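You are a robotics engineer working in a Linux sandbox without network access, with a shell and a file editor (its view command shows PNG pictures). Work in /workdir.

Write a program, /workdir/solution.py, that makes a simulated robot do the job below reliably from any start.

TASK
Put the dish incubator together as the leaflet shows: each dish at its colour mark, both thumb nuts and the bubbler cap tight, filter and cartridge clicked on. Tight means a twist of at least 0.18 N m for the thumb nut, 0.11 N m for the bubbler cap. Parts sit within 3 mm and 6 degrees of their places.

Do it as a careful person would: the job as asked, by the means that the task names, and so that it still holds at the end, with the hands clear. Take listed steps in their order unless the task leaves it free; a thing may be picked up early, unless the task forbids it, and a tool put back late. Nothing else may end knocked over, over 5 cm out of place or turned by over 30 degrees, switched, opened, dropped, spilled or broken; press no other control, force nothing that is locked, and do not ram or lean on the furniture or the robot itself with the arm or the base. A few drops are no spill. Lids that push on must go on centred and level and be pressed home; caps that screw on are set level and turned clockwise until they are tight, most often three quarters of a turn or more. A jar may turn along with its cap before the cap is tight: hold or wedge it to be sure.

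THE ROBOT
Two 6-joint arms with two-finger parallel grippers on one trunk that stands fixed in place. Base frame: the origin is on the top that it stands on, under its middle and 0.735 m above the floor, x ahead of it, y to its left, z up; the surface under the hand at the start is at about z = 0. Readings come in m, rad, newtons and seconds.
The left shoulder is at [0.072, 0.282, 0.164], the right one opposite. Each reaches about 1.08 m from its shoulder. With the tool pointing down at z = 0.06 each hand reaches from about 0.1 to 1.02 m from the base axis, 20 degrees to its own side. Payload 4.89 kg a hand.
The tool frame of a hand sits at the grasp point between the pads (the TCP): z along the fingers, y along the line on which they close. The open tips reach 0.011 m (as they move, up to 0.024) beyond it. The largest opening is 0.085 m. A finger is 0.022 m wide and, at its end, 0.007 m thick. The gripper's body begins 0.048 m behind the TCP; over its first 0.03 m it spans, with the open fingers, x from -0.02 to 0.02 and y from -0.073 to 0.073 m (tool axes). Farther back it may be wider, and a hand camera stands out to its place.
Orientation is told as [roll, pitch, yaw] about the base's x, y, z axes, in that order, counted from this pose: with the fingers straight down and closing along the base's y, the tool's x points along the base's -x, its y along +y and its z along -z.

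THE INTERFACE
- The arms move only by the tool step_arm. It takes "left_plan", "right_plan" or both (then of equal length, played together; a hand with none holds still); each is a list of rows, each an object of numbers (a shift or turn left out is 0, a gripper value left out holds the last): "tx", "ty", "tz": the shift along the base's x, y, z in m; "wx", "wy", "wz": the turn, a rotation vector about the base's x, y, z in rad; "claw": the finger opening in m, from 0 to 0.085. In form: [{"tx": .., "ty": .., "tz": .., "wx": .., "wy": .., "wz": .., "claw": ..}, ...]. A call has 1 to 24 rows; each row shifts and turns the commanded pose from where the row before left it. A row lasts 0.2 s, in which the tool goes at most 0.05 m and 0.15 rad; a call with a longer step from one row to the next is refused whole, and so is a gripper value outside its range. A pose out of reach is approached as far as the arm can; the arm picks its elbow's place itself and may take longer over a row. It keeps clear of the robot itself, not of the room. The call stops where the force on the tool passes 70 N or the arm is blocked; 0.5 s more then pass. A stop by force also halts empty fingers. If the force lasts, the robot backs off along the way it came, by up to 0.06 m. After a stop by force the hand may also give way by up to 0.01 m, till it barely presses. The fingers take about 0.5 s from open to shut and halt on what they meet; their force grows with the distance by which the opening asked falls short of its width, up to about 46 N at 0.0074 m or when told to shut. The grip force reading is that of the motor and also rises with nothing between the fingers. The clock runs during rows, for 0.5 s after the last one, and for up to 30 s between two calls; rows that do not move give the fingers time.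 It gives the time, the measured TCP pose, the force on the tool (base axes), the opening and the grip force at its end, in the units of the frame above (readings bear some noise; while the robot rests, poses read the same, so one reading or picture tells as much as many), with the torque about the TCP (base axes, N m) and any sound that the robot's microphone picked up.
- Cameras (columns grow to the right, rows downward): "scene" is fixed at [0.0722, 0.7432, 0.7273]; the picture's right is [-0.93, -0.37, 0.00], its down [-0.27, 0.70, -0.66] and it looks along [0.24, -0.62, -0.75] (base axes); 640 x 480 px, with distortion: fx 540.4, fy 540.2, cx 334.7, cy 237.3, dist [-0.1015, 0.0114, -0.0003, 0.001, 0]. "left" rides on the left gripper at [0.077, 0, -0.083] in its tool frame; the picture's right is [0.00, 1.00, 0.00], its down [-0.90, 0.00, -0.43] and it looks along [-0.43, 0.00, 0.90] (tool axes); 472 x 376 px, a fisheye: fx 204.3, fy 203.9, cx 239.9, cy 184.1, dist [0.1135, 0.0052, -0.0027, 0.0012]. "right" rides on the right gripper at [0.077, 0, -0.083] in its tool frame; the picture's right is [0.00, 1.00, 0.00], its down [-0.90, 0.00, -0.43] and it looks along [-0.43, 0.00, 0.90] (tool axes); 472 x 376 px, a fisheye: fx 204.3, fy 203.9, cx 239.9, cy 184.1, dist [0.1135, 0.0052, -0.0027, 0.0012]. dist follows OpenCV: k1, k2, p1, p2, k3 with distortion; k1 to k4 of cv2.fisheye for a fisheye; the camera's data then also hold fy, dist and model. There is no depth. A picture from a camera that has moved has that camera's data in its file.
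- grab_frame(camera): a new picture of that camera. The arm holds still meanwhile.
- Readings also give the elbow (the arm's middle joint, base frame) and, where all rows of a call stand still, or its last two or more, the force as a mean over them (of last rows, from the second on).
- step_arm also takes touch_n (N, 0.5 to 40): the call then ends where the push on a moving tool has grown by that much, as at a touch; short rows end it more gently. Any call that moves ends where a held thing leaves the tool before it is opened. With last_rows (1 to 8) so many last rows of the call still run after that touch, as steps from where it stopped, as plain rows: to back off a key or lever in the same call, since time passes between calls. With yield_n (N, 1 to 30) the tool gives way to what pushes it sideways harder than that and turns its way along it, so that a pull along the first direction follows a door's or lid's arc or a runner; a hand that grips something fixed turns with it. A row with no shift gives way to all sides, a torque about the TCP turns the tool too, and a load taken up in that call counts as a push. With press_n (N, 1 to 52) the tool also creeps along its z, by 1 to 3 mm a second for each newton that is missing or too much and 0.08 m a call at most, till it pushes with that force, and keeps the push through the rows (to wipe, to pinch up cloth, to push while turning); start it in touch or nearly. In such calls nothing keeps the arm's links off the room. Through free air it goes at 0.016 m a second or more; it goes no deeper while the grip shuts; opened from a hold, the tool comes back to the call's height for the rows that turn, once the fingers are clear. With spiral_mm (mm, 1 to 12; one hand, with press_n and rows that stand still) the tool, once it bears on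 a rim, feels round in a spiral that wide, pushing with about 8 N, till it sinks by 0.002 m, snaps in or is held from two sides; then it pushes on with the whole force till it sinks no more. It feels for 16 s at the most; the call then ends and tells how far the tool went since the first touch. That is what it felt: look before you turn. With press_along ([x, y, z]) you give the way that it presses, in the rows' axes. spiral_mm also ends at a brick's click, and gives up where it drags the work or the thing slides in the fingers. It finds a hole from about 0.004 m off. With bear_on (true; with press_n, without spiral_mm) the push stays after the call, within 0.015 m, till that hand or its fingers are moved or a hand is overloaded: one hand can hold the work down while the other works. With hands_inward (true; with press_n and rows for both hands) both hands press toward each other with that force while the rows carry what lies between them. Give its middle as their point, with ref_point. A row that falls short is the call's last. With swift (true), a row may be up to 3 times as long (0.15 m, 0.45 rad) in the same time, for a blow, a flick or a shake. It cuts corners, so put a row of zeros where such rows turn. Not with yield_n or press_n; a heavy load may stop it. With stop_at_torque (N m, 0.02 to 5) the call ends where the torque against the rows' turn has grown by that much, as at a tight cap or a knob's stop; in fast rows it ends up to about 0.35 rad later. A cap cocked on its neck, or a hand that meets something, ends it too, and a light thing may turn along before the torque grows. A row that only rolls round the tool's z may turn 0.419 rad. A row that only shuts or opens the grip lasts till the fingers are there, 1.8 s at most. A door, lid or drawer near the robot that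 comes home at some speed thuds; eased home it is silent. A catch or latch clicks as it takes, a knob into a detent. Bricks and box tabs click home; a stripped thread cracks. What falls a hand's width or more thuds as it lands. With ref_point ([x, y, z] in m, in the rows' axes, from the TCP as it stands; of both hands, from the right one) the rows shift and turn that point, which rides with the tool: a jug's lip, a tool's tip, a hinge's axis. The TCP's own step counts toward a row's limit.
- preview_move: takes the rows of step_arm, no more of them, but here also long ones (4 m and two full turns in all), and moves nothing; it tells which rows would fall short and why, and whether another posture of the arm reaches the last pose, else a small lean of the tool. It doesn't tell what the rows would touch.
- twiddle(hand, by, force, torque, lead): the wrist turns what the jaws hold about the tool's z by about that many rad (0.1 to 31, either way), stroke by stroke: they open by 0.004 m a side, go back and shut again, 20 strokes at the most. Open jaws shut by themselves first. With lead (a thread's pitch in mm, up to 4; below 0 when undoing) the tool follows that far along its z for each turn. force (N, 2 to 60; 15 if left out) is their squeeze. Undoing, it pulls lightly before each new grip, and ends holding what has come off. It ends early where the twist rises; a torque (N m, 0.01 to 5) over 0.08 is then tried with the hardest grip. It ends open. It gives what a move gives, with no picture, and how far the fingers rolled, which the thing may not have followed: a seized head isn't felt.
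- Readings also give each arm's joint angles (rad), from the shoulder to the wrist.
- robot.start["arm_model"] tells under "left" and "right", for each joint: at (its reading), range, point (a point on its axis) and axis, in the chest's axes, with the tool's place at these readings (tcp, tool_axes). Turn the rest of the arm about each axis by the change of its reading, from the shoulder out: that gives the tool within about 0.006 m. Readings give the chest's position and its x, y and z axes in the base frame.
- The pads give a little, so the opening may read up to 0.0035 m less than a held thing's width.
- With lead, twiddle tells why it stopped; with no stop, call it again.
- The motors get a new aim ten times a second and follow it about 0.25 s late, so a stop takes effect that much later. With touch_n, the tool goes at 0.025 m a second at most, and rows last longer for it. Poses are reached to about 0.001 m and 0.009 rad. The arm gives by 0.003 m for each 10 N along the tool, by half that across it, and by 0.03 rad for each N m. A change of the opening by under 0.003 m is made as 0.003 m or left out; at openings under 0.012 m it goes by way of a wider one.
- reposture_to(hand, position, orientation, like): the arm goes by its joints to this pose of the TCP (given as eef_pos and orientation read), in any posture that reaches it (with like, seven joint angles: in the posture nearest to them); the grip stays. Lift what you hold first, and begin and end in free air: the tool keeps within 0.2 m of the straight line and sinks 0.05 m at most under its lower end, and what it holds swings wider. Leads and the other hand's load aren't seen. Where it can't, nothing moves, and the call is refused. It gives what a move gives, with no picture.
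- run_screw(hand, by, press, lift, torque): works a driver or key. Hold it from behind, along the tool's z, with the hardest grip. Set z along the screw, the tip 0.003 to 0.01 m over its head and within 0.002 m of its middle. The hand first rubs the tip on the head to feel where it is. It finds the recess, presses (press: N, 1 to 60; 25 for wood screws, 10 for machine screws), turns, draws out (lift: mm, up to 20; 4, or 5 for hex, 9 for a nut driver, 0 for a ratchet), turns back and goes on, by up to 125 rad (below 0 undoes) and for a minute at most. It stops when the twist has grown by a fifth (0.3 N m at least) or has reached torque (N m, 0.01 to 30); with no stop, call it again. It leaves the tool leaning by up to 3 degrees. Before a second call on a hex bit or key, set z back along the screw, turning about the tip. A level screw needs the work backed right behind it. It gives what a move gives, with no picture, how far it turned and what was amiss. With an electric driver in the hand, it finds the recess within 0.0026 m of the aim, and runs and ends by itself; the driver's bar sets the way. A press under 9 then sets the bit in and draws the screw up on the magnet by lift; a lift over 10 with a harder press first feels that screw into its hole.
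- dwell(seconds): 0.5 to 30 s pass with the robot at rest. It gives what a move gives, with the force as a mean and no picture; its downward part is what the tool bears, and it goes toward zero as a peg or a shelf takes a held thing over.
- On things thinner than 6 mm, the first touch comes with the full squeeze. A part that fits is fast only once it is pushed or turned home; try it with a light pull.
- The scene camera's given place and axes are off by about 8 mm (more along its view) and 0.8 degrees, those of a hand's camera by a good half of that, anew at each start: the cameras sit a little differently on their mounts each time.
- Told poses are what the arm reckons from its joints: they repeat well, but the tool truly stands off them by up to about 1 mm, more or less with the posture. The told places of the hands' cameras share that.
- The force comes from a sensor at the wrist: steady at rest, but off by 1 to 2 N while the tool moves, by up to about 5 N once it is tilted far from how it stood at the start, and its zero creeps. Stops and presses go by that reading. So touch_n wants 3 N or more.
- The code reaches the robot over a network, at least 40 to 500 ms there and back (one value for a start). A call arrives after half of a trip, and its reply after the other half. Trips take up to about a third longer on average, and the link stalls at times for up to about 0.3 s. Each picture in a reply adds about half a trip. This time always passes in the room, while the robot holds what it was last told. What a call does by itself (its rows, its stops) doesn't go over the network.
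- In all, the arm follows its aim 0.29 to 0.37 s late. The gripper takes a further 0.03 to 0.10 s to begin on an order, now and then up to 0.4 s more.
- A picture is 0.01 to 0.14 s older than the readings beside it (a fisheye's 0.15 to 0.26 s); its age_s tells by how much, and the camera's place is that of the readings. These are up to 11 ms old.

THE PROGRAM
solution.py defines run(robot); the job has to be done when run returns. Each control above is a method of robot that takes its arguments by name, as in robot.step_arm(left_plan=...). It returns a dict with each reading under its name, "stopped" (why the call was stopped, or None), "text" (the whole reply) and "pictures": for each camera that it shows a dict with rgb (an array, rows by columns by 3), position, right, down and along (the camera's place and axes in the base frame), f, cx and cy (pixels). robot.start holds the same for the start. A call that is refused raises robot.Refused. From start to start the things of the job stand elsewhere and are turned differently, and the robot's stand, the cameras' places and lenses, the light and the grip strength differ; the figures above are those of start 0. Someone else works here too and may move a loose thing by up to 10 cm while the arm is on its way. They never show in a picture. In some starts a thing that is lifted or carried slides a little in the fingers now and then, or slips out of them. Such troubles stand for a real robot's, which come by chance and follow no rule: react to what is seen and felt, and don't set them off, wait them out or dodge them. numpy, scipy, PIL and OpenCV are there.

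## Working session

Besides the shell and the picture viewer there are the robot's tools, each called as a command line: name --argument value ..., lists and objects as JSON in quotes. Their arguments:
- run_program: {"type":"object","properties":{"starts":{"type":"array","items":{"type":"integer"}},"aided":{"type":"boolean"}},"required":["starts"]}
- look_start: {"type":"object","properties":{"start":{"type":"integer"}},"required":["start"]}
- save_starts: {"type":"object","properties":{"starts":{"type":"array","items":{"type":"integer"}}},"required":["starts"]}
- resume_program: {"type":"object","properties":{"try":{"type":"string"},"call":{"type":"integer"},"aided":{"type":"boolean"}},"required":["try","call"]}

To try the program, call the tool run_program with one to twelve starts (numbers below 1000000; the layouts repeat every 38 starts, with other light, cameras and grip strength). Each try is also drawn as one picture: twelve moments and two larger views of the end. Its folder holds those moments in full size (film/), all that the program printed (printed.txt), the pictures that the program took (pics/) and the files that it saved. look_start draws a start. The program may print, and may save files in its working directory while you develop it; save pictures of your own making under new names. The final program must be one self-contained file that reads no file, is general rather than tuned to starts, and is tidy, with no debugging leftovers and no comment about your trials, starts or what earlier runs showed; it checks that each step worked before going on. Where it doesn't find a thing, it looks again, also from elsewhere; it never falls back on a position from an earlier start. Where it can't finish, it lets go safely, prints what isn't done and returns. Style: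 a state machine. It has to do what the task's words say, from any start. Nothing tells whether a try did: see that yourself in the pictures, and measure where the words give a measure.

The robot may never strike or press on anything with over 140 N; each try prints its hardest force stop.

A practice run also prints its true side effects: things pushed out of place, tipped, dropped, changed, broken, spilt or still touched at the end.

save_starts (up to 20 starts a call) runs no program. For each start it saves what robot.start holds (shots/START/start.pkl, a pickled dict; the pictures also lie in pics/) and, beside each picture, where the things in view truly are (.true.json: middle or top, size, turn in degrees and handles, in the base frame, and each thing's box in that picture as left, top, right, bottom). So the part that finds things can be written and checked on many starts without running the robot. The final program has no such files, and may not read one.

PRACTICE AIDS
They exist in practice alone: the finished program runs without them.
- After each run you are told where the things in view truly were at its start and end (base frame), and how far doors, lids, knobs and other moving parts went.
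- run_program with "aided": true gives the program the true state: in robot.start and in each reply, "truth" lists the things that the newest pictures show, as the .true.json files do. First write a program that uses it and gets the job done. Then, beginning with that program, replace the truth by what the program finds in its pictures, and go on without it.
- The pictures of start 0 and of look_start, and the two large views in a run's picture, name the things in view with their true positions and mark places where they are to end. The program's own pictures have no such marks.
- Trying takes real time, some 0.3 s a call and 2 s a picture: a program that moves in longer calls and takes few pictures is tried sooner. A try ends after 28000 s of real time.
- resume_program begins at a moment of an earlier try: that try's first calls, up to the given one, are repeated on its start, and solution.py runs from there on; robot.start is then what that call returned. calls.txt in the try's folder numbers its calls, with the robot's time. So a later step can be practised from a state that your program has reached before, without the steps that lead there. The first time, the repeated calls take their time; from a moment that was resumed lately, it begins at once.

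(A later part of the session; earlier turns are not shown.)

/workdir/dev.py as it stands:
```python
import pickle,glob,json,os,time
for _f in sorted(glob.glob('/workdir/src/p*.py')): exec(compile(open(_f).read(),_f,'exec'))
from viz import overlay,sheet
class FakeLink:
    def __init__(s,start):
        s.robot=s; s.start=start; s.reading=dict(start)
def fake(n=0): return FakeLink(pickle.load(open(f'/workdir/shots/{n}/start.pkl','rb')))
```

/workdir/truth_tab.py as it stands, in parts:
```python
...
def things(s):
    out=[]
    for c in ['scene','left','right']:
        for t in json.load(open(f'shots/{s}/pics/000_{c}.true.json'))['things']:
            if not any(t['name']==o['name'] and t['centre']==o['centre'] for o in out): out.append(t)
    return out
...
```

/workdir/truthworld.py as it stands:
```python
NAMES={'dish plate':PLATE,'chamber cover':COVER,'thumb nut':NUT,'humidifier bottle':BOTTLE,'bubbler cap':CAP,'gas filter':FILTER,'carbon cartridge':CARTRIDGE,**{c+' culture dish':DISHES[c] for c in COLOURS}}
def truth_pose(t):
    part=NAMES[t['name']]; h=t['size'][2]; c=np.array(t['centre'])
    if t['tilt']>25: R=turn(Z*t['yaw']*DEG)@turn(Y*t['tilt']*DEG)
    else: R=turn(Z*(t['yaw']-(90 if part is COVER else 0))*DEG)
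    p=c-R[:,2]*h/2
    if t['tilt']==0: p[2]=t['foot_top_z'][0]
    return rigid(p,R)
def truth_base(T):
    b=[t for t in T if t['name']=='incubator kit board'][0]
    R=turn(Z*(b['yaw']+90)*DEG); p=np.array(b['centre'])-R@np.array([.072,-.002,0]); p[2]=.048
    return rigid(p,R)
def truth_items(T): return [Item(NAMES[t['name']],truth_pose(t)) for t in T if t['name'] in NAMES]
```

View /workdir/start0/pics/000_scene.png

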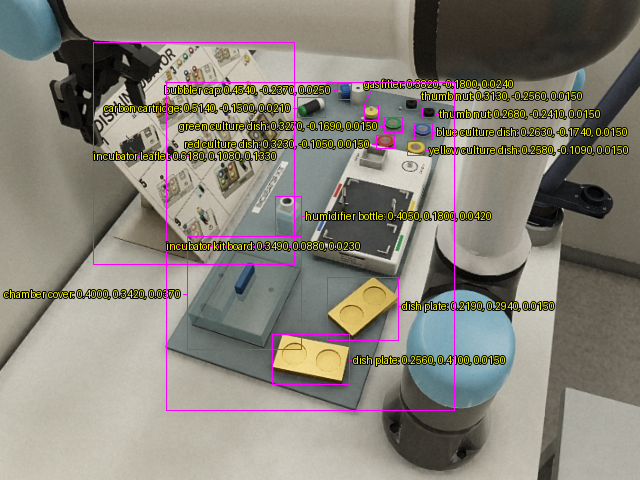

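```bash
cd /workdir && for r in 012 013 014 015 016; do echo "=== $r"; cut -c1-420 runs/${r}_start0/printed.txt | head -60; done
```

```text
=== 012
bubbler cap lean 30.00000000003924 59.99999999993071 0.0053387325287892785 0.010000481610468907
   grip t 547.5 - [] [0.4869, -0.2365, 0.0366] [0.002, 0.525, 0.562] F [0.6, -0.1, -2.4] T [-0.07, 0.21, 0.0] w 0.0343 45.5
  truth above bubbler cap [([0.314, -0.005, 0.157], -26.0, 1, [0.126, 0.189]), ([0.277, 0.082, 0.055], -86.0, 0, [0.008, 0.102])]
  truth near [([0.313, -0.006, 0.117], -26.0, 1, [0.085, 0.148]), ([0.277, 0.082, 0.055], -86.0, 0, [0.008, 0.102])]
touch True [-0.02 -0.7  15.63]
    t 557.0 S ['stopped in row 7 (right hand): the force on the tool changed by as much as was asked'] [0.3146, -0.0172, 0.1414] [0.007, -1.047, 1.64] F [-0.3, 1.0, 0.2] T [-0.02, -0.01, 0.03] w 0.0343 45.4
  truth touch [([0.314, -0.006, 0.113], -26.0, 1, [0.081, 0.144]), ([0.277, 0.082, 0.055], -86.0, 0, [0.008, 0.102])]
  truth after [([0.314, -0.005, 0.108], -27.0, 0, [0.077, 0.14]), ([0.277, 0.082, 0.055], -86.0, 0, [0.008, 0.102])]
  truth hover [([0.314, -0.005, 0.108], -27.0, 0, [0.077, 0.14]), ([0.277, 0.082, 0.055], -86.0, 0, [0.008, 0.102])]
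   grip t 569.5 - [] [0.3142, -0.0046, 0.1369] [0.002, 0.0, 0.871] F [0.0, -0.6, 3.5] T [0.02, 0.06, 0.02] w 0.0335 45.9
touch True [0.2  0.5  0.04]
  truth pressed [([0.314, -0.005, 0.108], -26.0, 0, [0.077, 0.14]), ([0.277, 0.082, 0.055], -86.0, 0, [0.008, 0.102])]
   twiddle t 589.6 - ['fingers rolled: 3.142', 'strokes: 3'] [0.3135, -0.0053, 0.1354] [0.0, -0.005, 0.873] F [0.2, -0.1, 0.5] T [0.01, 0.03, 0.02] w 0.0504 0.0
  truth tw [([0.313, -0.005, 0.107], 154.0, 0, [0.075, 0.138]), ([0.277, 0.082, 0.055], -86.0, 0, [0.008, 0.102])]
   twiddle t 608.9 - ['fingers rolled: 3.142', 'strokes: 3'] [0.313, -0.0061, 0.1345] [-0.003, -0.011, 0.871] F [0.8, -0.1, 0.4] T [0.0, 0.13, 0.02] w 0.0504 0.1
  truth tw [([0.313, -0.005, 0.105], -26.0, 0, [0.074, 0.137]), ([0.277, 0.082, 0.055], -86.0, 0, [0.008, 0.102])]
   twiddle t 627.9 - ['fingers rolled: 3.142', 'strokes: 3'] [0.3129, -0.006, 0.1335] [-0.002, -0.011, 0.874] F [0.8, 0.5, 0.3] T [-0.06, 0.12, 0.01] w 0.0504 0.0
  truth tw [([0.313, -0.005, 0.104], 155.0, 0, [0.072, 0.135]), ([0.277, 0.082, 0.055], -86.0, 0, [0.008, 0.102])]
   twiddle t 646.6 - ['fingers rolled: 3.142', 'strokes: 3'] [0.3132, -0.0067, 0.1327] [-0.001, -0.007, 0.871] F [0.5, 0.0, 0.7] T [0.01, 0.08, 0.02] w 0.0504 0.1
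  truth tw [([0.313, -0.005, 0.102], -24.0, 0, [0.071, 0.134]), ([0.277, 0.082, 0.055], -86.0, 0, [0.008, 0.102])]
   twiddle t 665.3 - ['fingers rolled: 3.142', 'strokes: 3'] [0.3124, -0.0056, 0.1318] [0.004, -0.007, 0.873] F [1.3, 0.0, 0.4] T [0.0, 0.18, 0.02] w 0.0504 0.0
  truth tw [([0.313, -0.005, 0.101], 157.0, 0, [0.069, 0.132]), ([0.277, 0.082, 0.055], -86.0, 0, [0.008, 0.102])]
   twiddle t 691.7 S ['fingers rolled: 2.793', 'strokes: 4', 'stopped: the twist at the wrist rose to the torque asked for'] [0.3126, -0.0055, 0.1306] [0.003, -0.008, 0.857] F [1.0, -0.5, -0.2] T [0.07, 0.15, 0.03] w 0.0507 0.0
  truth tw [([0.313, -0.005, 0.099], -23.0, 0, [0.068, 0.131]), ([0.277, 0.082, 0.055], -86.0, 0, [0.008, 0.102])]
    t 693.6 - [] [0.3126, -0.0055, 0.1308] [0.003, -0.008, 0.857] F [1.0, -0.4, 0.3] T [0.07, 0.16, 0.01] w 0.0341 45.3
creep [(0.82, 0.04, 0.2), (0.789, 0.22, 0.6), (0.747, 0.21, -0.1), (0.724, 0.78, 0.7)]
  truth after [([0.313, -0.005, 0.099], -30.0, 0, [0.068, 0.131]), ([0.277, 0.082, 0.055], -86.0, 0, [0.008, 0.102])]
=== 013
gas filter lean 0.0 0.0 0.010164769520104856 0.01016476952010488
   grip t 711.2 - [] [0.3818, -0.1808, 0.0413] [-0.002, 0.002, 0.876] F [1.1, -0.8, 0.6] T [0.1, 0.16, 0.01] w 0.0296 45.4
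  truth above gas filter [([0.313, -0.004, 0.167], -94.0, 0, [0.151, 0.183]), ([0.277, 0.082, 0.055], -86.0, 0, [0.008, 0.102])]
touch True [0.5  0.1  8.27]
    t 718.5 S ['stopped in row 9 (right hand): the force on the tool changed by as much as was asked'] [0.3135, -0.0049, 0.163] [0.0, 0.001, 0.887] F [0.4, -0.4, 2.0] T [0.01, 0.09, 0.02] w 0.0296 45.5
  truth touch [([0.314, -0.004, 0.146], -95.0, 0, [0.13, 0.162]), ([0.277, 0.082, 0.055], -86.0, 0, [0.008, 0.102])]
   z 8.3 [0.2, -0.4, 3.7] []
   z 8.2 [-0.5, -0.6, 6.4] []
   z 8.2 [-0.3, -1.1, 8.9] []
   z 8.1 [-1.0, -1.6, 11.6] []
   z 8.1 [-1.4, -1.9, 13.9] []
   z 8.0 [-1.7, -2.5, 16.6] []
   z 0.9 [0.8, 0.2, 1.0] []
   z 0.6 [1.2, 0.2, 2.9] []
   z 0.6 [0.7, 0.0, 3.9] []
   z 0.5 [0.5, -0.3, 6.4] []
   z 0.4 [0.5, -0.6, 8.6] []
   z 0.3 [-0.1, -1.4, 11.5] []
   z 0.3 [0.9, -0.9, 13.4] []
   z 0.2 [-0.5, -2.0, 16.2] []
   z 0.2 [0.2, -1.8, 18.2] []
   z 0.1 [0.1, -2.1, 21.0] []
   z 0.1 [-0.3, -2.5, 23.4] []
   z 0.1 [-1.1, -1.2, 25.5] []
   z -1.1 [-1.6, -3.9, 26.5] ['heard: snap']
   z -1.2 [-1.3, -3.7, 28.3] []
  truth pushed [([0.314, -0.004, 0.137], -95.0, 0, [0.121, 0.153]), ([0.277, 0.082, 0.055], -86.0, 0, [0.008, 0.102])]
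Traceback (most recent call last):
  File "solution.py", line 878, in run
    arm.set_fingers(g.place.opening); arm.move(shifted(arm.pose,0.06*Z)); snap(arm,'after',FILTER); it.pose=goal
                                      ~~~~~~~~^^^^^^^^^^^^^^^^^^^^^^^^^^
  File "solution.py", line 656, in move
    self.follow(line(self.pose, goal, step))
    ~~~~~~~~~~~^^^^^^^^^^^^^^^^^^^^^^^^^^^^^
  File "solution.py", line 653, in follow
    raise Trouble(f"the {self.side} hand did not get where it was sent: {stopped or 'out of reach'}")
<run_path>.Trouble: the right hand did not get where it was sent: out of reach
=== 014
gas filter lean 0.0 0.0 0.010164769520104856 0.01016476952010488
   grip t 711.3 - [] [0.3815, -0.1807, 0.0418] [-0.002, 0.002, 0.873] F [0.8, -0.4, 0.2] T [0.08, 0.13, 0.01] w 0.0296 45.5
  truth above gas filter [([0.313, -0.004, 0.166], -94.0, 0, [0.15, 0.183]), ([0.277, 0.082, 0.055], -86.0, 0, [0.008, 0.102])]
touch True [0.4  0.2  9.27]
    t 718.4 S ['stopped in row 8 (right hand): the force on the tool changed by as much as was asked'] [0.3134, -0.0048, 0.164] [0.002, -0.003, 0.888] F [0.6, -0.4, 2.1] T [0.04, 0.11, 0.03] w 0.0296 45.8
  truth touch [([0.314, -0.004, 0.146], -94.0, 0, [0.13, 0.162]), ([0.277, 0.082, 0.055], -86.0, 0, [0.008, 0.102])]
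   spiral t 722.1 S ['the right tool went since the first touch: [-0.0004, -0.0007, -0.0081]', 'stopped in row 3 (right hand): it sank and bears again, or is held from two sides'] [0.313, -0.0054, 0.1558] [0.0, -0.003, 0.888] F [0.6, 0.3, 2.3] T [-0.07, 0.11, 0.02] w 0.0296 45.9
[ 0.   -0.4   1.07]
   still t 723.6 - [] [0.3131, -0.0053, 0.1558] [0.0, -0.003, 0.888] F [0.7, 0.4, 1.6] T [-0.07, 0.11, 0.02] w 0.0296 45.7
[ 0.1  -0.3   1.07]
  truth spiral [([0.314, -0.005, 0.138], -94.0, 0, [0.122, 0.154]), ([0.277, 0.082, 0.055], -86.0, 0, [0.008, 0.102])]
   press20 t 726.7 - [] [0.3135, -0.0049, 0.1554] [-0.001, -0.007, 0.888] F [-0.7, -2.2, 20.4] T [-0.16, 0.16, 0.02] w 0.0296 45.4
[0.5  0.1  0.67] None
   press32 t 729.5 - ['heard: snap'] [0.3135, -0.005, 0.154] [-0.002, -0.009, 0.89] F [-2.3, -4.7, 32.4] T [-0.13, 0.24, 0.05] w 0.0296 45.7
[ 0.5   0.   -0.73] snap
   still t 731.0 - [] [0.3135, -0.0049, 0.154] [-0.002, -0.009, 0.89] F [-1.9, -4.1, 32.0] T [-0.15, 0.23, 0.06] w 0.0296 45.6
[ 0.5   0.1  -0.73]
  truth pressed [([0.314, -0.004, 0.137], -94.0, 0, [0.121, 0.153]), ([0.277, 0.082, 0.055], -86.0, 0, [0.008, 0.102])]
   pull t 732.3 S ['stopped in row 2 (right hand): the force on the tool changed by as much as was asked'] [0.3134, -0.0051, 0.1543] [-0.002, -0.01, 0.89] F [1.3, -0.3, 1.5] T [0.07, 0.15, 0.04] w 0.0296 46.1
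[ 0.4  -0.1  -0.43]
  truth pulled [([0.314, -0.004, 0.137], -94.0, 0, [0.121, 0.153]), ([0.277, 0.082, 0.055], -86.0, 0, [0.008, 0.102])]
opened [ 0.5  -0.1  -0.53]
  truth after [([0.314, -0.004, 0.137], -94.0, 0, [0.121, 0.153]), ([0.277, 0.082, 0.055], -86.0, 0, [0.008, 0.102])]
Traceback (most recent call last):
  File "solution.py", line 888, in run
    g=take(w,arm,it,goal,0.03)
  File "solution.py", line 863, in take
    g=next(w.grasps(it,goal,[arm])); print(it.part.name,'lean',length(yaw_and_lean(g.pick.tool)[1])/DEG,length(yaw_and_lean(g.place.tool)[1])/DEG,g.pick.gap,g.place.gap)
StopIteration
=== 015
cartridge lean 15.00000000015584 74.99999999992237 0.005012755320351291 0.01010000762092876
   grip t 745.2 - [] [0.5188, -0.1341, 0.037] [0.0, 0.265, 1.045] F [0.7, 0.4, -0.6] T [-0.06, 0.15, 0.0] w 0.0255 45.9
  truth above cartridge [([0.246, -0.019, 0.107], -158.0, 1, [0.078, 0.136]), ([0.277, 0.082, 0.055], -86.0, 0, [0.008, 0.102])]
touch True [ 0.87  0.41 10.4 ]
    t 754.0 S ['stopped in row 7 (right hand): the force on the tool changed by as much as was asked'] [0.2334, -0.0268, 0.1037] [0.0, -1.308, 0.593] F [0.4, -0.6, 0.6] T [-0.04, 0.01, 0.12] w 0.0255 45.8
  truth touch [([0.247, -0.018, 0.087], -158.0, 0, [0.058, 0.116]), ([0.277, 0.082, 0.055], -86.0, 0, [0.008, 0.102])]
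   spiral t 757.9 S ['the right tool went since the first touch: [-0.0014, -0.0002, -0.0024]', 'the right forearm leant on something, up to 79 N', 'hardest press of base, trunk or arm so far: 77 N', 'stops so far: 1', 'stopped in row 3 (right hand): the arm was blocked (forearm on something outside)'] [0.2318, -0.0271, 0.101] [0.011, -1.309, 0.583] F [0.2, 0.9, -0.2] T [-0.02, -0.01, 0.05] w 0.0255 46.0
[-0.73  0.11  7.7 ]
   still t 759.3 - ['the right forearm leant on something, up to 18 N', 'hardest press of base, trunk or arm so far: 77 N', 'stops so far: 1'] [0.2318, -0.0271, 0.101] [0.009, -1.309, 0.585] F [0.0, 0.7, 0.1] T [-0.05, 0.03, 0.04] w 0.0255 46.1
[-0.73  0.11  7.7 ]
  truth spiral [([0.245, -0.018, 0.085], -159.0, 1, [0.055, 0.114]), ([0.277, 0.082, 0.055], -86.0, 0, [0.008, 0.102])]
   press20 t 760.7 S ['the right forearm leant on something, up to 78 N', 'hardest press of base, trunk or arm so far: 77 N', 'stops so far: 2', 'stopped in row 3 (right hand): the arm was blocked (forearm on something outside)'] [0.2318, -0.0271, 0.1012] [0.012, -1.309, 0.581] F [0.0, 0.7, 0.3] T [0.02, -0.02, 0.05] w 0.0255 45.9
[-0.73  0.11  7.9 ] None
   press32 t 761.8 S ['the right forearm leant on something, up to 74 N', 'hardest press of base, trunk or arm so far: 77 N', 'stops so far: 3', 'stopped in row 3 (right hand): the arm was blocked (forearm on something outside)'] [0.2317, -0.0271, 0.1014] [0.011, -1.311, 0.583] F [-0.1, 0.4, 0.5] T [0.0, -0.03, 0.03] w 0.0255 45.7
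[-0.83  0.11  8.1 ] None
   press45 t 762.9 S ['the right forearm leant on something, up to 73 N', 'hardest press of base, trunk or arm so far: 77 N', 'stops so far: 4', 'stopped in row 3 (right hand): the arm was blocked (forearm on something outside)'] [0.2315, -0.0272, 0.1017] [0.011, -1.311, 0.583] F [-0.1, -0.1, 0.5] T [0.01, -0.03, 0.05] w 0.0255 45.6
[-1.03  0.01  8.4 ] None
   still t 764.4 - ['hardest press of base, trunk or arm so far: 77 N', 'stops so far: 4'] [0.2315, -0.0272, 0.1017] [0.009, -1.311, 0.584] F [0.0, 0.0, 0.1] T [0.0, -0.06, 0.06] w 0.0255 45.5
[-1.03  0.01  8.4 ]
  truth pressed [([0.245, -0.018, 0.085], -159.0, 1, [0.056, 0.115]), ([0.277, 0.082, 0.055], -86.0, 0, [0.008, 0.102])]
   pull t 770.3 - ['hardest press of base, trunk or arm so far: 77 N', 'stops so far: 4'] [0.232, -0.0271, 0.1131] [0.007, -1.309, 0.586] F [0.4, -0.4, -0.8] T [-0.01, -0.07, 0.06] w 0.0255 46.0
[-0.53  0.11 19.8 ]
  truth pulled [([0.245, -0.018, 0.097], -159.0, 1, [0.067, 0.126]), ([0.277, 0.082, 0.055], -86.0, 0, [0.008, 0.102])]
opened [-0.53  0.21 19.7 ]
  truth after [([0.245, -0.018, 0.086], -158.0, 1, [0.057, 0.115]), ([0.277, 0.082, 0.055], -86.0, 0, [0.008, 0.102])]
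   tq t 785.8 S ['hardest press of base, trunk or arm so far: 77 N', 'stops so far: 4', 'stopped in row 12 (right hand): the torque grew by the amount asked'] [0.2295, 0.1311, 0.1133] [0.0, -0.005, 0.534] F [0.6, 1.1, 0.9] T [0.08, -0.03, -0.06] w 0.0252 45.6
   tq t 789.4 S ['hardest press of base, trunk or arm so far: 77 N', 'stops so far: 4', 'stopped in row 11 (right hand): the torque grew by the amount asked'] [0.2296, 0.131, 0.1133] [-0.001, -0.005, 0.375] F [0.8, -0.1, 1.3] T [0.03, 0.11, -0.15] w 0.0255 45.6
   tq t 795.7 - ['hardest press of base, trunk or arm so far: 77 N', 'stops so far: 4'] [0.2295, 0.1307, 0.1132] [-0.002, -0.005, -0.012] F [0.4, -1.1, 1.6] T [0.06, 0.16, 0.07] w 0.0255 45.9
  truth nut [([0.317, 0.138, 0.096], -85.0, 0, [0.089, 0.103]), ([0.229, 0.131, 0.093], 158.0, 0, [0.086, 0.1]), ([0.277, 0.082, 0.055], -86.0, 0, [0.008, 0.102])]
=== 016
t: 759.3
left_eef_pos: [0.3304, 0.2201, 0.6201]
left_orientation: [0.0, 0.0, 0.0]
left_contact_force: [0.1, 0.1, 0.3]
left_mean force: [0.12, -0.1, 0.28]
left_ft_torque: [0.0, 0.01, -0.01]
left_grip_width: 0.0853
left_gripper_force: 0.0
left_joint angles: [0.227, -0.159, 0.0, 0.939, 0.78, 1.571, 0.227]
left_elbow: [-0.0071, 0.4281, 0.5842]
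right_eef_pos: [0.2319, -0.0273, 0.101]
right_orientation: [0.009, -1.309, 0.585]
right_contact_force: [0.0, 0.7, 0.1]
right_mean force: [0.14, 0.72, -0.01]
right_ft_torque: [-0.05, 0.03, 0.04]
right_grip_width: 0.0255
right_gripper_force: 46.3
right_joint angles: [1.119, 0.867, 0.0, 2.606, 4.744, 2.077, 0.152]
right_elbow: [0.195, -0.1251, 0.4391]
right joints allow a turn about the tool's z of: [2.793, -3.142]
the right forearm leant on something, up to 18 N
chest position: [-0.0001, -0.0, 0.1639]
chest axes: [[1.0, 0.0, 0.0], [0.0, 1.0, -0.0001], [0.0, 0.0001, 1.0]]
hardest press of base, trunk or arm so far: 77 N
stops so far: 1
```

```bash
cd /workdir && cat truth_tab.py; python3 - <<'E'
from truth_tab import things
import json
for t in things(0): print(t)
E
ls runs/016_start0; cat runs/016_start0/calls.txt | tail -5 | cut -c1-300
```

```text
import pickle,cv2,numpy as np,json
def things(s):
    out=[]
    for c in ['scene','left','right']:
        for t in json.load(open(f'shots/{s}/pics/000_{c}.true.json'))['things']:
            if not any(t['name']==o['name'] and t['centre']==o['centre'] for o in out): out.append(t)
    return out
if __name__=='__main__':
  for s in range(40):
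    T=things(s)
    b=[t for t in T if t['name']=='incubator kit board'][0]
    a=np.radians(b['yaw']+90);R=np.array([[np.cos(a),np.sin(a)],[-np.sin(a),np.cos(a)]])
    print(s,'board',b['centre'],b['yaw'],b['size'],b['foot_top_z'])
    if s<4:
      for t in T:
        print('    ',t['name'],(R@(np.array(t['centre'][:2])-b['centre'][:2])).round(3),t['centre'][2],t['size'],(t['yaw']-b['yaw']+180)%360-180,t['tilt'],t['foot_top_z'],{k:v for k,v in t.items() if k not in ['name','centre','size','yaw','tilt','foot_top_z','box']})
{'name': 'dish plate', 'centre': [0.219, 0.294, 0.015], 'size': [0.056, 0.104, 0.013], 'yaw': 157.0, 'tilt': 0, 'foot_top_z': [0.008, 0.021], 'box': [327, 277, 398, 340]}
{'name': 'dish plate', 'centre': [0.256, 0.41, 0.015], 'size': [0.056, 0.104, 0.013], 'yaw': 101.0, 'tilt': 0, 'foot_top_z': [0.008, 0.021], 'box': [272, 334, 349, 384]}
{'name': 'blue culture dish', 'centre': [0.263, -0.174, 0.015], 'size': [0.037, 0.037, 0.014], 'yaw': -86.0, 'tilt': 0, 'foot_top_z': [0.008, 0.022], 'box': [414, 123, 432, 139]}
{'name': 'red culture dish', 'centre': [0.323, -0.105, 0.015], 'size': [0.037, 0.037, 0.014], 'yaw': -86.0, 'tilt': 0, 'foot_top_z': [0.008, 0.022], 'box': [376, 135, 394, 148]}
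{'name': 'green culture dish', 'centre': [0.327, -0.169, 0.015], 'size': [0.037, 0.037, 0.014], 'yaw': -86.0, 'tilt': 0, 'foot_top_z': [0.008, 0.022], 'box': [384, 117, 402, 132]}
{'name': 'yellow culture dish', 'centre': [0.258, -0.109, 0.015], 'size': [0.037, 0.037, 0.014], 'yaw': -86.0, 'tilt': 0, 'foot_top_z': [0.008, 0.022], 'box': [407, 141, 425, 155]}
{'name': 'chamber cover', 'centre': [0.4, 0.342, 0.037], 'size': [0.162, 0.124, 0.058], 'yaw': -86.0, 'tilt': 0, 'foot_top_z': [0.008, 0.066], 'box': [187, 236, 301, 349]}
{'name': 'humidifier bottle', 'centre': [0.405, 0.18, 0.042], 'size': [0.036, 0.036, 0.068], 'yaw': 88.0, 'tilt': 0, 'foot_top_z': [0.008, 0.076], 'box': [275, 196, 301, 235]}
{'name': 'thumb nut', 'centre': [0.268, -0.241, 0.015], 'size': [0.026, 0.026, 0.014], 'yaw': -86.0, 'tilt': 0, 'foot_top_z': [0.008, 0.022], 'box': [422, 107, 435, 117]}
{'name': 'thumb nut', 'centre': [0.313, -0.256, 0.015], 'size': [0.026, 0.026, 0.014], 'yaw': 166.0, 'tilt': 0, 'foot_top_z': [0.008, 0.022], 'box': [405, 99, 417, 109]}
{'name': 'bubbler cap', 'centre': [0.454, -0.237, 0.025], 'size': [0.034, 0.034, 0.063], 'yaw': 28.0, 'tilt': 90, 'foot_top_z': [0.008, 0.042], 'box': [337, 83, 351, 99]}
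{'name': 'gas filter', 'centre': [0.382, -0.18, 0.024], 'size': [0.03, 0.03, 0.032], 'yaw': -95.0, 'tilt': 0, 'foot_top_z': [0.008, 0.04], 'box': [364, 105, 378, 120]}
{'name': 'carbon cartridge', 'centre': [0.514, -0.15, 0.021], 'size': [0.026, 0.026, 0.058], 'yaw': 64.0, 'tilt': 90, 'foot_top_z': [0.008, 0.034], 'box': [297, 97, 325, 117]}
{'name': 'incubator leaflet', 'centre': [0.618, 0.108, 0.133], 'size': [0.42, 0.193, 0.265], 'yaw': -86.0, 'tilt': 0, 'foot_top_z': [0.0, 0.265], 'box': [93, 42, 294, 264]}
{'name': 'incubator kit board', 'centre': [0.349, 0.088, 0.023], 'size': [0.76, 0.31, 0.046], 'yaw': -86.0, 'tilt': 0, 'foot_top_z': [0.0, 0.046], 'box': [166, 82, 454, 410]}
calls.txt
film
film.png
pics
printed.txt
solution.py
235 754.2 s grab_frame
236 757.9 s step_arm
237 759.3 s step_arm
238 759.5 s grab_frame
239 759.8 s grab_frame
```

```bash
cd /workdir && df -h . | tail -1; du -sh runs shots; ls runs/017_start70/pics | head -8; cat runs/017_start70/printed.txt; cat runs/017_start70/pics/$(ls runs/017_start70/pics | grep json | head -1) | head -c 900; echo; cut -c1-330 runs/011_start0/printed.txt | head -40; python3 plan_test.py 32 7 9 2>&1 | tail -42
```

```text
/dev/vda        252G  1.9G   80G   3% /
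393M	runs
114M	shots
000_left.json
000_left.png
000_right.json
000_right.png
000_scene.json
000_scene.png
005_left.json
005_left.png
no way left bottle False
no way right yellow dish True
{"position": [0.3931, -0.0677, 0.3555], "right": [-0.002, 1.0, -0.0013], "down": [0.903, 0.0024, 0.4298], "along": [0.4298, -0.0003, -0.903], "f": 204.3, "cx": 239.9, "cy": 184.1, "fy": 203.9, "dist": [0.1135, 0.0052, -0.0027, 0.0012], "model": "fisheye", "age_s": 0.181}
   nut t 499.8 - [] [0.2291, 0.131, 0.1132] [-0.005, 0.003, 0.738] F [0.4, -1.8, 2.0] T [0.03, 0.01, -0.04] w 0.0252 45.8
creep [(0.705, 0.18), (0.665, 0.22), (0.628, 0.21), (0.59, 0.2), (0.55, 0.35), (0.514, 0.44)]
  truth nut [([0.317, 0.137, 0.096], -85.0, 0, [0.089, 0.103]), ([0.229, 0.131, 0.093], 167.0, 0, [0.086, 0.1]), ([0.277, 0.082, 0.055], -86.0, 0, [0.008, 0.102])]
bottle lean 0.0 0.0 0.010399999999999996 0.0104
   grip t 520.7 - [] [0.4051, 0.18, 0.0636] [0.0, -0.002, -0.037] F [-0.1, -0.9, 1.0] T [0.08, 0.01, 0.02] w 0.0341 46.2
  truth above bottle [([0.313, -0.006, 0.116], 94.0, 0, [0.082, 0.15]), ([0.277, 0.082, 0.055], -86.0, 0, [0.008, 0.102])]
touch True [-0.06  0.87  0.45]
    t 530.4 S ['stopped in row 21 (right hand): the force on the tool changed by as much as was asked'] [0.3135, -0.0044, 0.1036] [-0.002, 0.0, 0.074] F [0.8, 0.1, 1.0] T [0.03, 0.1, 0.02] w 0.0341 45.7
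  truth after [([0.314, -0.005, 0.082], 94.0, 0, [0.048, 0.116]), ([0.277, 0.082, 0.055], -86.0, 0, [0.008, 0.102])]
  truth look [([0.463, -0.252, 0.025], -58.0, 90, [0.002, 0.049]), ([0.277, 0.082, 0.055], -86.0, 0, [0.008, 0.102])]
  truth look [([0.511, -0.149, 0.021], 150.0, 90, [0.005, 0.036]), ([0.277, 0.082, 0.055], -86.0, 0, [0.008, 0.102])]
32 dish plate   tilt  0 left cost 0.78 n 1 lean 0/0 yaw -105/-3 0.076 0.076 gap 6.5/8.1 0.1s route (19, '0.14') 0.0s
32 dish plate   tilt  0 left cost 0.77 n 1 lean 0/0 yaw -119/-3 0.076 0.076 gap 8.0/8.1 0.1s route (24, '0.17') 0.0s
32 blue dish    tilt  0 left cost 0.81 n 1 lean 14/14 yaw -128/-53 0.057 0.057 gap 9.5/5.5 0.5s route (16, '0.17') 0.0s
32 red dish     tilt  0 left cost 0.78 n 1 lean 0/0 yaw -63/-73 0.057 0.057 gap 9.8/5.8 0.4s route (10, '0.14') 0.0s
32 green dish   tilt  0 left cost 0.80 n 1 lean 14/14 yaw -63/-153 0.057 0.057 gap 9.5/5.5 0.9s route (18, '0.17') 0.1s
32 yellow dish  tilt  0 left cost 0.85 n 1 lean 0/0 yaw -123/-33 0.057 0.057 gap 9.8/5.8 0.3s route (18, '0.14') 0.0s
32 cover        tilt  0 left cost 0.80 n 1 lean 0/0 yaw -92/-93 0.032 0.032 gap 5.4/5.4 0.1s route (12, '0.20') 0.0s
32 thumb nut    tilt  0 right cost 1.33 n 1 lean 14/14 yaw 136/26 0.045 0.045 gap 5.9/7.9 0.2s route (43, '0.17') 0.1s
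32 thumb nut    tilt  0 right cost 0.81 n 1 lean 0/0 yaw -14/26 0.045 0.045 gap 6.1/8.1 0.3s route (23, '0.17') 0.0s
32 bottle NO GRASP [ 0.126 -0.573  0.018] 0.0s
32 bubbler cap NO GRASP [ 0.368 -0.61   0.025] 0.0s
32 gas filter   tilt  0 right cost 0.47 n 1 lean 0/0 yaw -43/-13 0.05 0.05 gap 10.2/10.2 0.2s route (15, '0.20') 0.0s
32 cartridge    tilt 89 right cost 1.50 n 1 lean 15/74 yaw 31/-33 0.046 0.039 gap 5.0/2.4 0.1s route None 0.1s
7 dish plate   tilt  0 left cost 0.77 n 1 lean 0/0 yaw 60/-13 0.076 0.076 gap 8.0/8.1 0.1s route (17, '0.17') 0.0s
7 dish plate   tilt  0 left cost 0.75 n 1 lean 14/14 yaw -21/-13 0.076 0.076 gap 7.6/7.7 0.1s route (19, '0.17') 0.0s
7 blue dish    tilt  0 left cost 0.71 n 1 lean 0/0 yaw -53/-43 0.057 0.057 gap 9.8/5.8 0.4s route (14, '0.17') 0.0s
7 red dish     tilt  0 left cost 0.78 n 1 lean 0/0 yaw -73/16 0.057 0.057 gap 9.8/5.8 0.4s route (18, '0.14') 0.0s
7 green dish   tilt  0 left cost 0.71 n 1 lean 0/0 yaw -53/16 0.057 0.057 gap 9.8/5.8 0.4s route (16, '0.17') 0.0s
7 yellow dish  tilt  0 left cost 0.71 n 1 lean 0/0 yaw -93/-43 0.057 0.057 gap 9.8/5.8 0.4s route (12, '0.14') 0.0s
7 cover        tilt  0 left cost 0.81 n 1 lean 0/0 yaw -54/-103 0.032 0.032 gap 5.4/5.4 0.0s route (14, '0.20') 0.0s
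7 thumb nut NO GRASP [ 0.185 -0.299  0.013] 0.0s
7 thumb nut    tilt  0 left cost 0.75 n 1 lean 0/0 yaw -30/-43 0.045 0.045 gap 6.1/8.1 0.4s route (15, '0.17') 0.0s
7 bottle       tilt  0 left cost 0.43 n 1 lean 0/0 yaw -31/-13 0.054 0.054 gap 9.9/9.9 0.1s route (14, '0.17') 0.0s
7 bubbler cap  tilt 89 left cost 0.88 n 1 lean 15/74 yaw -33/-103 0.054 0.054 gap 5.8/10.0 0.4s route (21, '0.20') 0.0s
7 gas filter   tilt  0 left cost 0.45 n 1 lean 0/0 yaw -33/-43 0.05 0.05 gap 10.2/10.2 0.3s route (11, '0.20') 0.0s
7 cartridge    tilt 89 left cost 1.05 n 1 lean 44/44 yaw -121/-43 0.046 0.046 gap 4.2/10.1 0.1s route (23, '0.23') 0.1s
9 dish plate   tilt  0 left cost 0.73 n 1 lean 0/0 yaw -5/-8 0.076 0.076 gap 8.0/8.1 0.1s route (9, '0.14') 0.0s
9 dish plate   tilt  0 left cost 0.82 n 1 lean 0/0 yaw 100/-8 0.076 0.076 gap 6.5/8.1 0.0s route (23, '0.17') 0.0s
9 blue dish    tilt  0 left cost 0.69 n 1 lean 0/0 yaw -63/-38 0.057 0.057 gap 9.8/5.8 0.3s route (15, '0.17') 0.0s
9 red dish     tilt  0 left cost 0.77 n 1 lean 0/0 yaw -68/-78 0.057 0.057 gap 9.8/5.8 0.7s route (10, '0.14') 0.0s
9 green dish   tilt  0 left cost 0.72 n 1 lean 0/0 yaw -51/21 0.057 0.057 gap 9.8/5.8 0.7s route (15, '0.17') 0.0s
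9 yellow dish  tilt  0 left cost 0.70 n 1 lean 0/0 yaw -88/-38 0.057 0.057 gap 9.8/5.8 0.4s route (12, '0.14') 0.0s
9 cover        tilt  0 left cost 0.82 n 1 lean 0/0 yaw -102/-98 0.032 0.032 gap 5.4/5.4 0.0s route (10, '0.20') 0.0s
9 thumb nut    tilt 43 left cost 1.40 n 1 lean 18/29 yaw -30/-38 0.045 0.045 gap 3.7/8.8 0.5s route None 0.2s
9 thumb nut    tilt  0 left cost 0.74 n 1 lean 0/0 yaw -68/-38 0.045 0.045 gap 6.1/8.1 0.6s route (15, '0.17') 0.0s
9 bottle       tilt  0 left cost 0.43 n 1 lean 0/0 yaw -13/-8 0.054 0.054 gap 9.9/9.9 0.1s route (10, '0.17') 0.0s
9 bubbler cap NO GRASP [ 0.357 -0.366  0.025] 0.0s
9 gas filter   tilt  0 left cost 0.43 n 1 lean 0/0 yaw -48/-58 0.05 0.05 gap 10.2/10.2 0.4s route (11, '0.20') 0.0s
9 cartridge    tilt 89 left cost 0.87 n 1 lean 44/44 yaw -147/61 0.046 0.046 gap 4.2/10.1 0.3s route (37, '0.23') 0.1s
```

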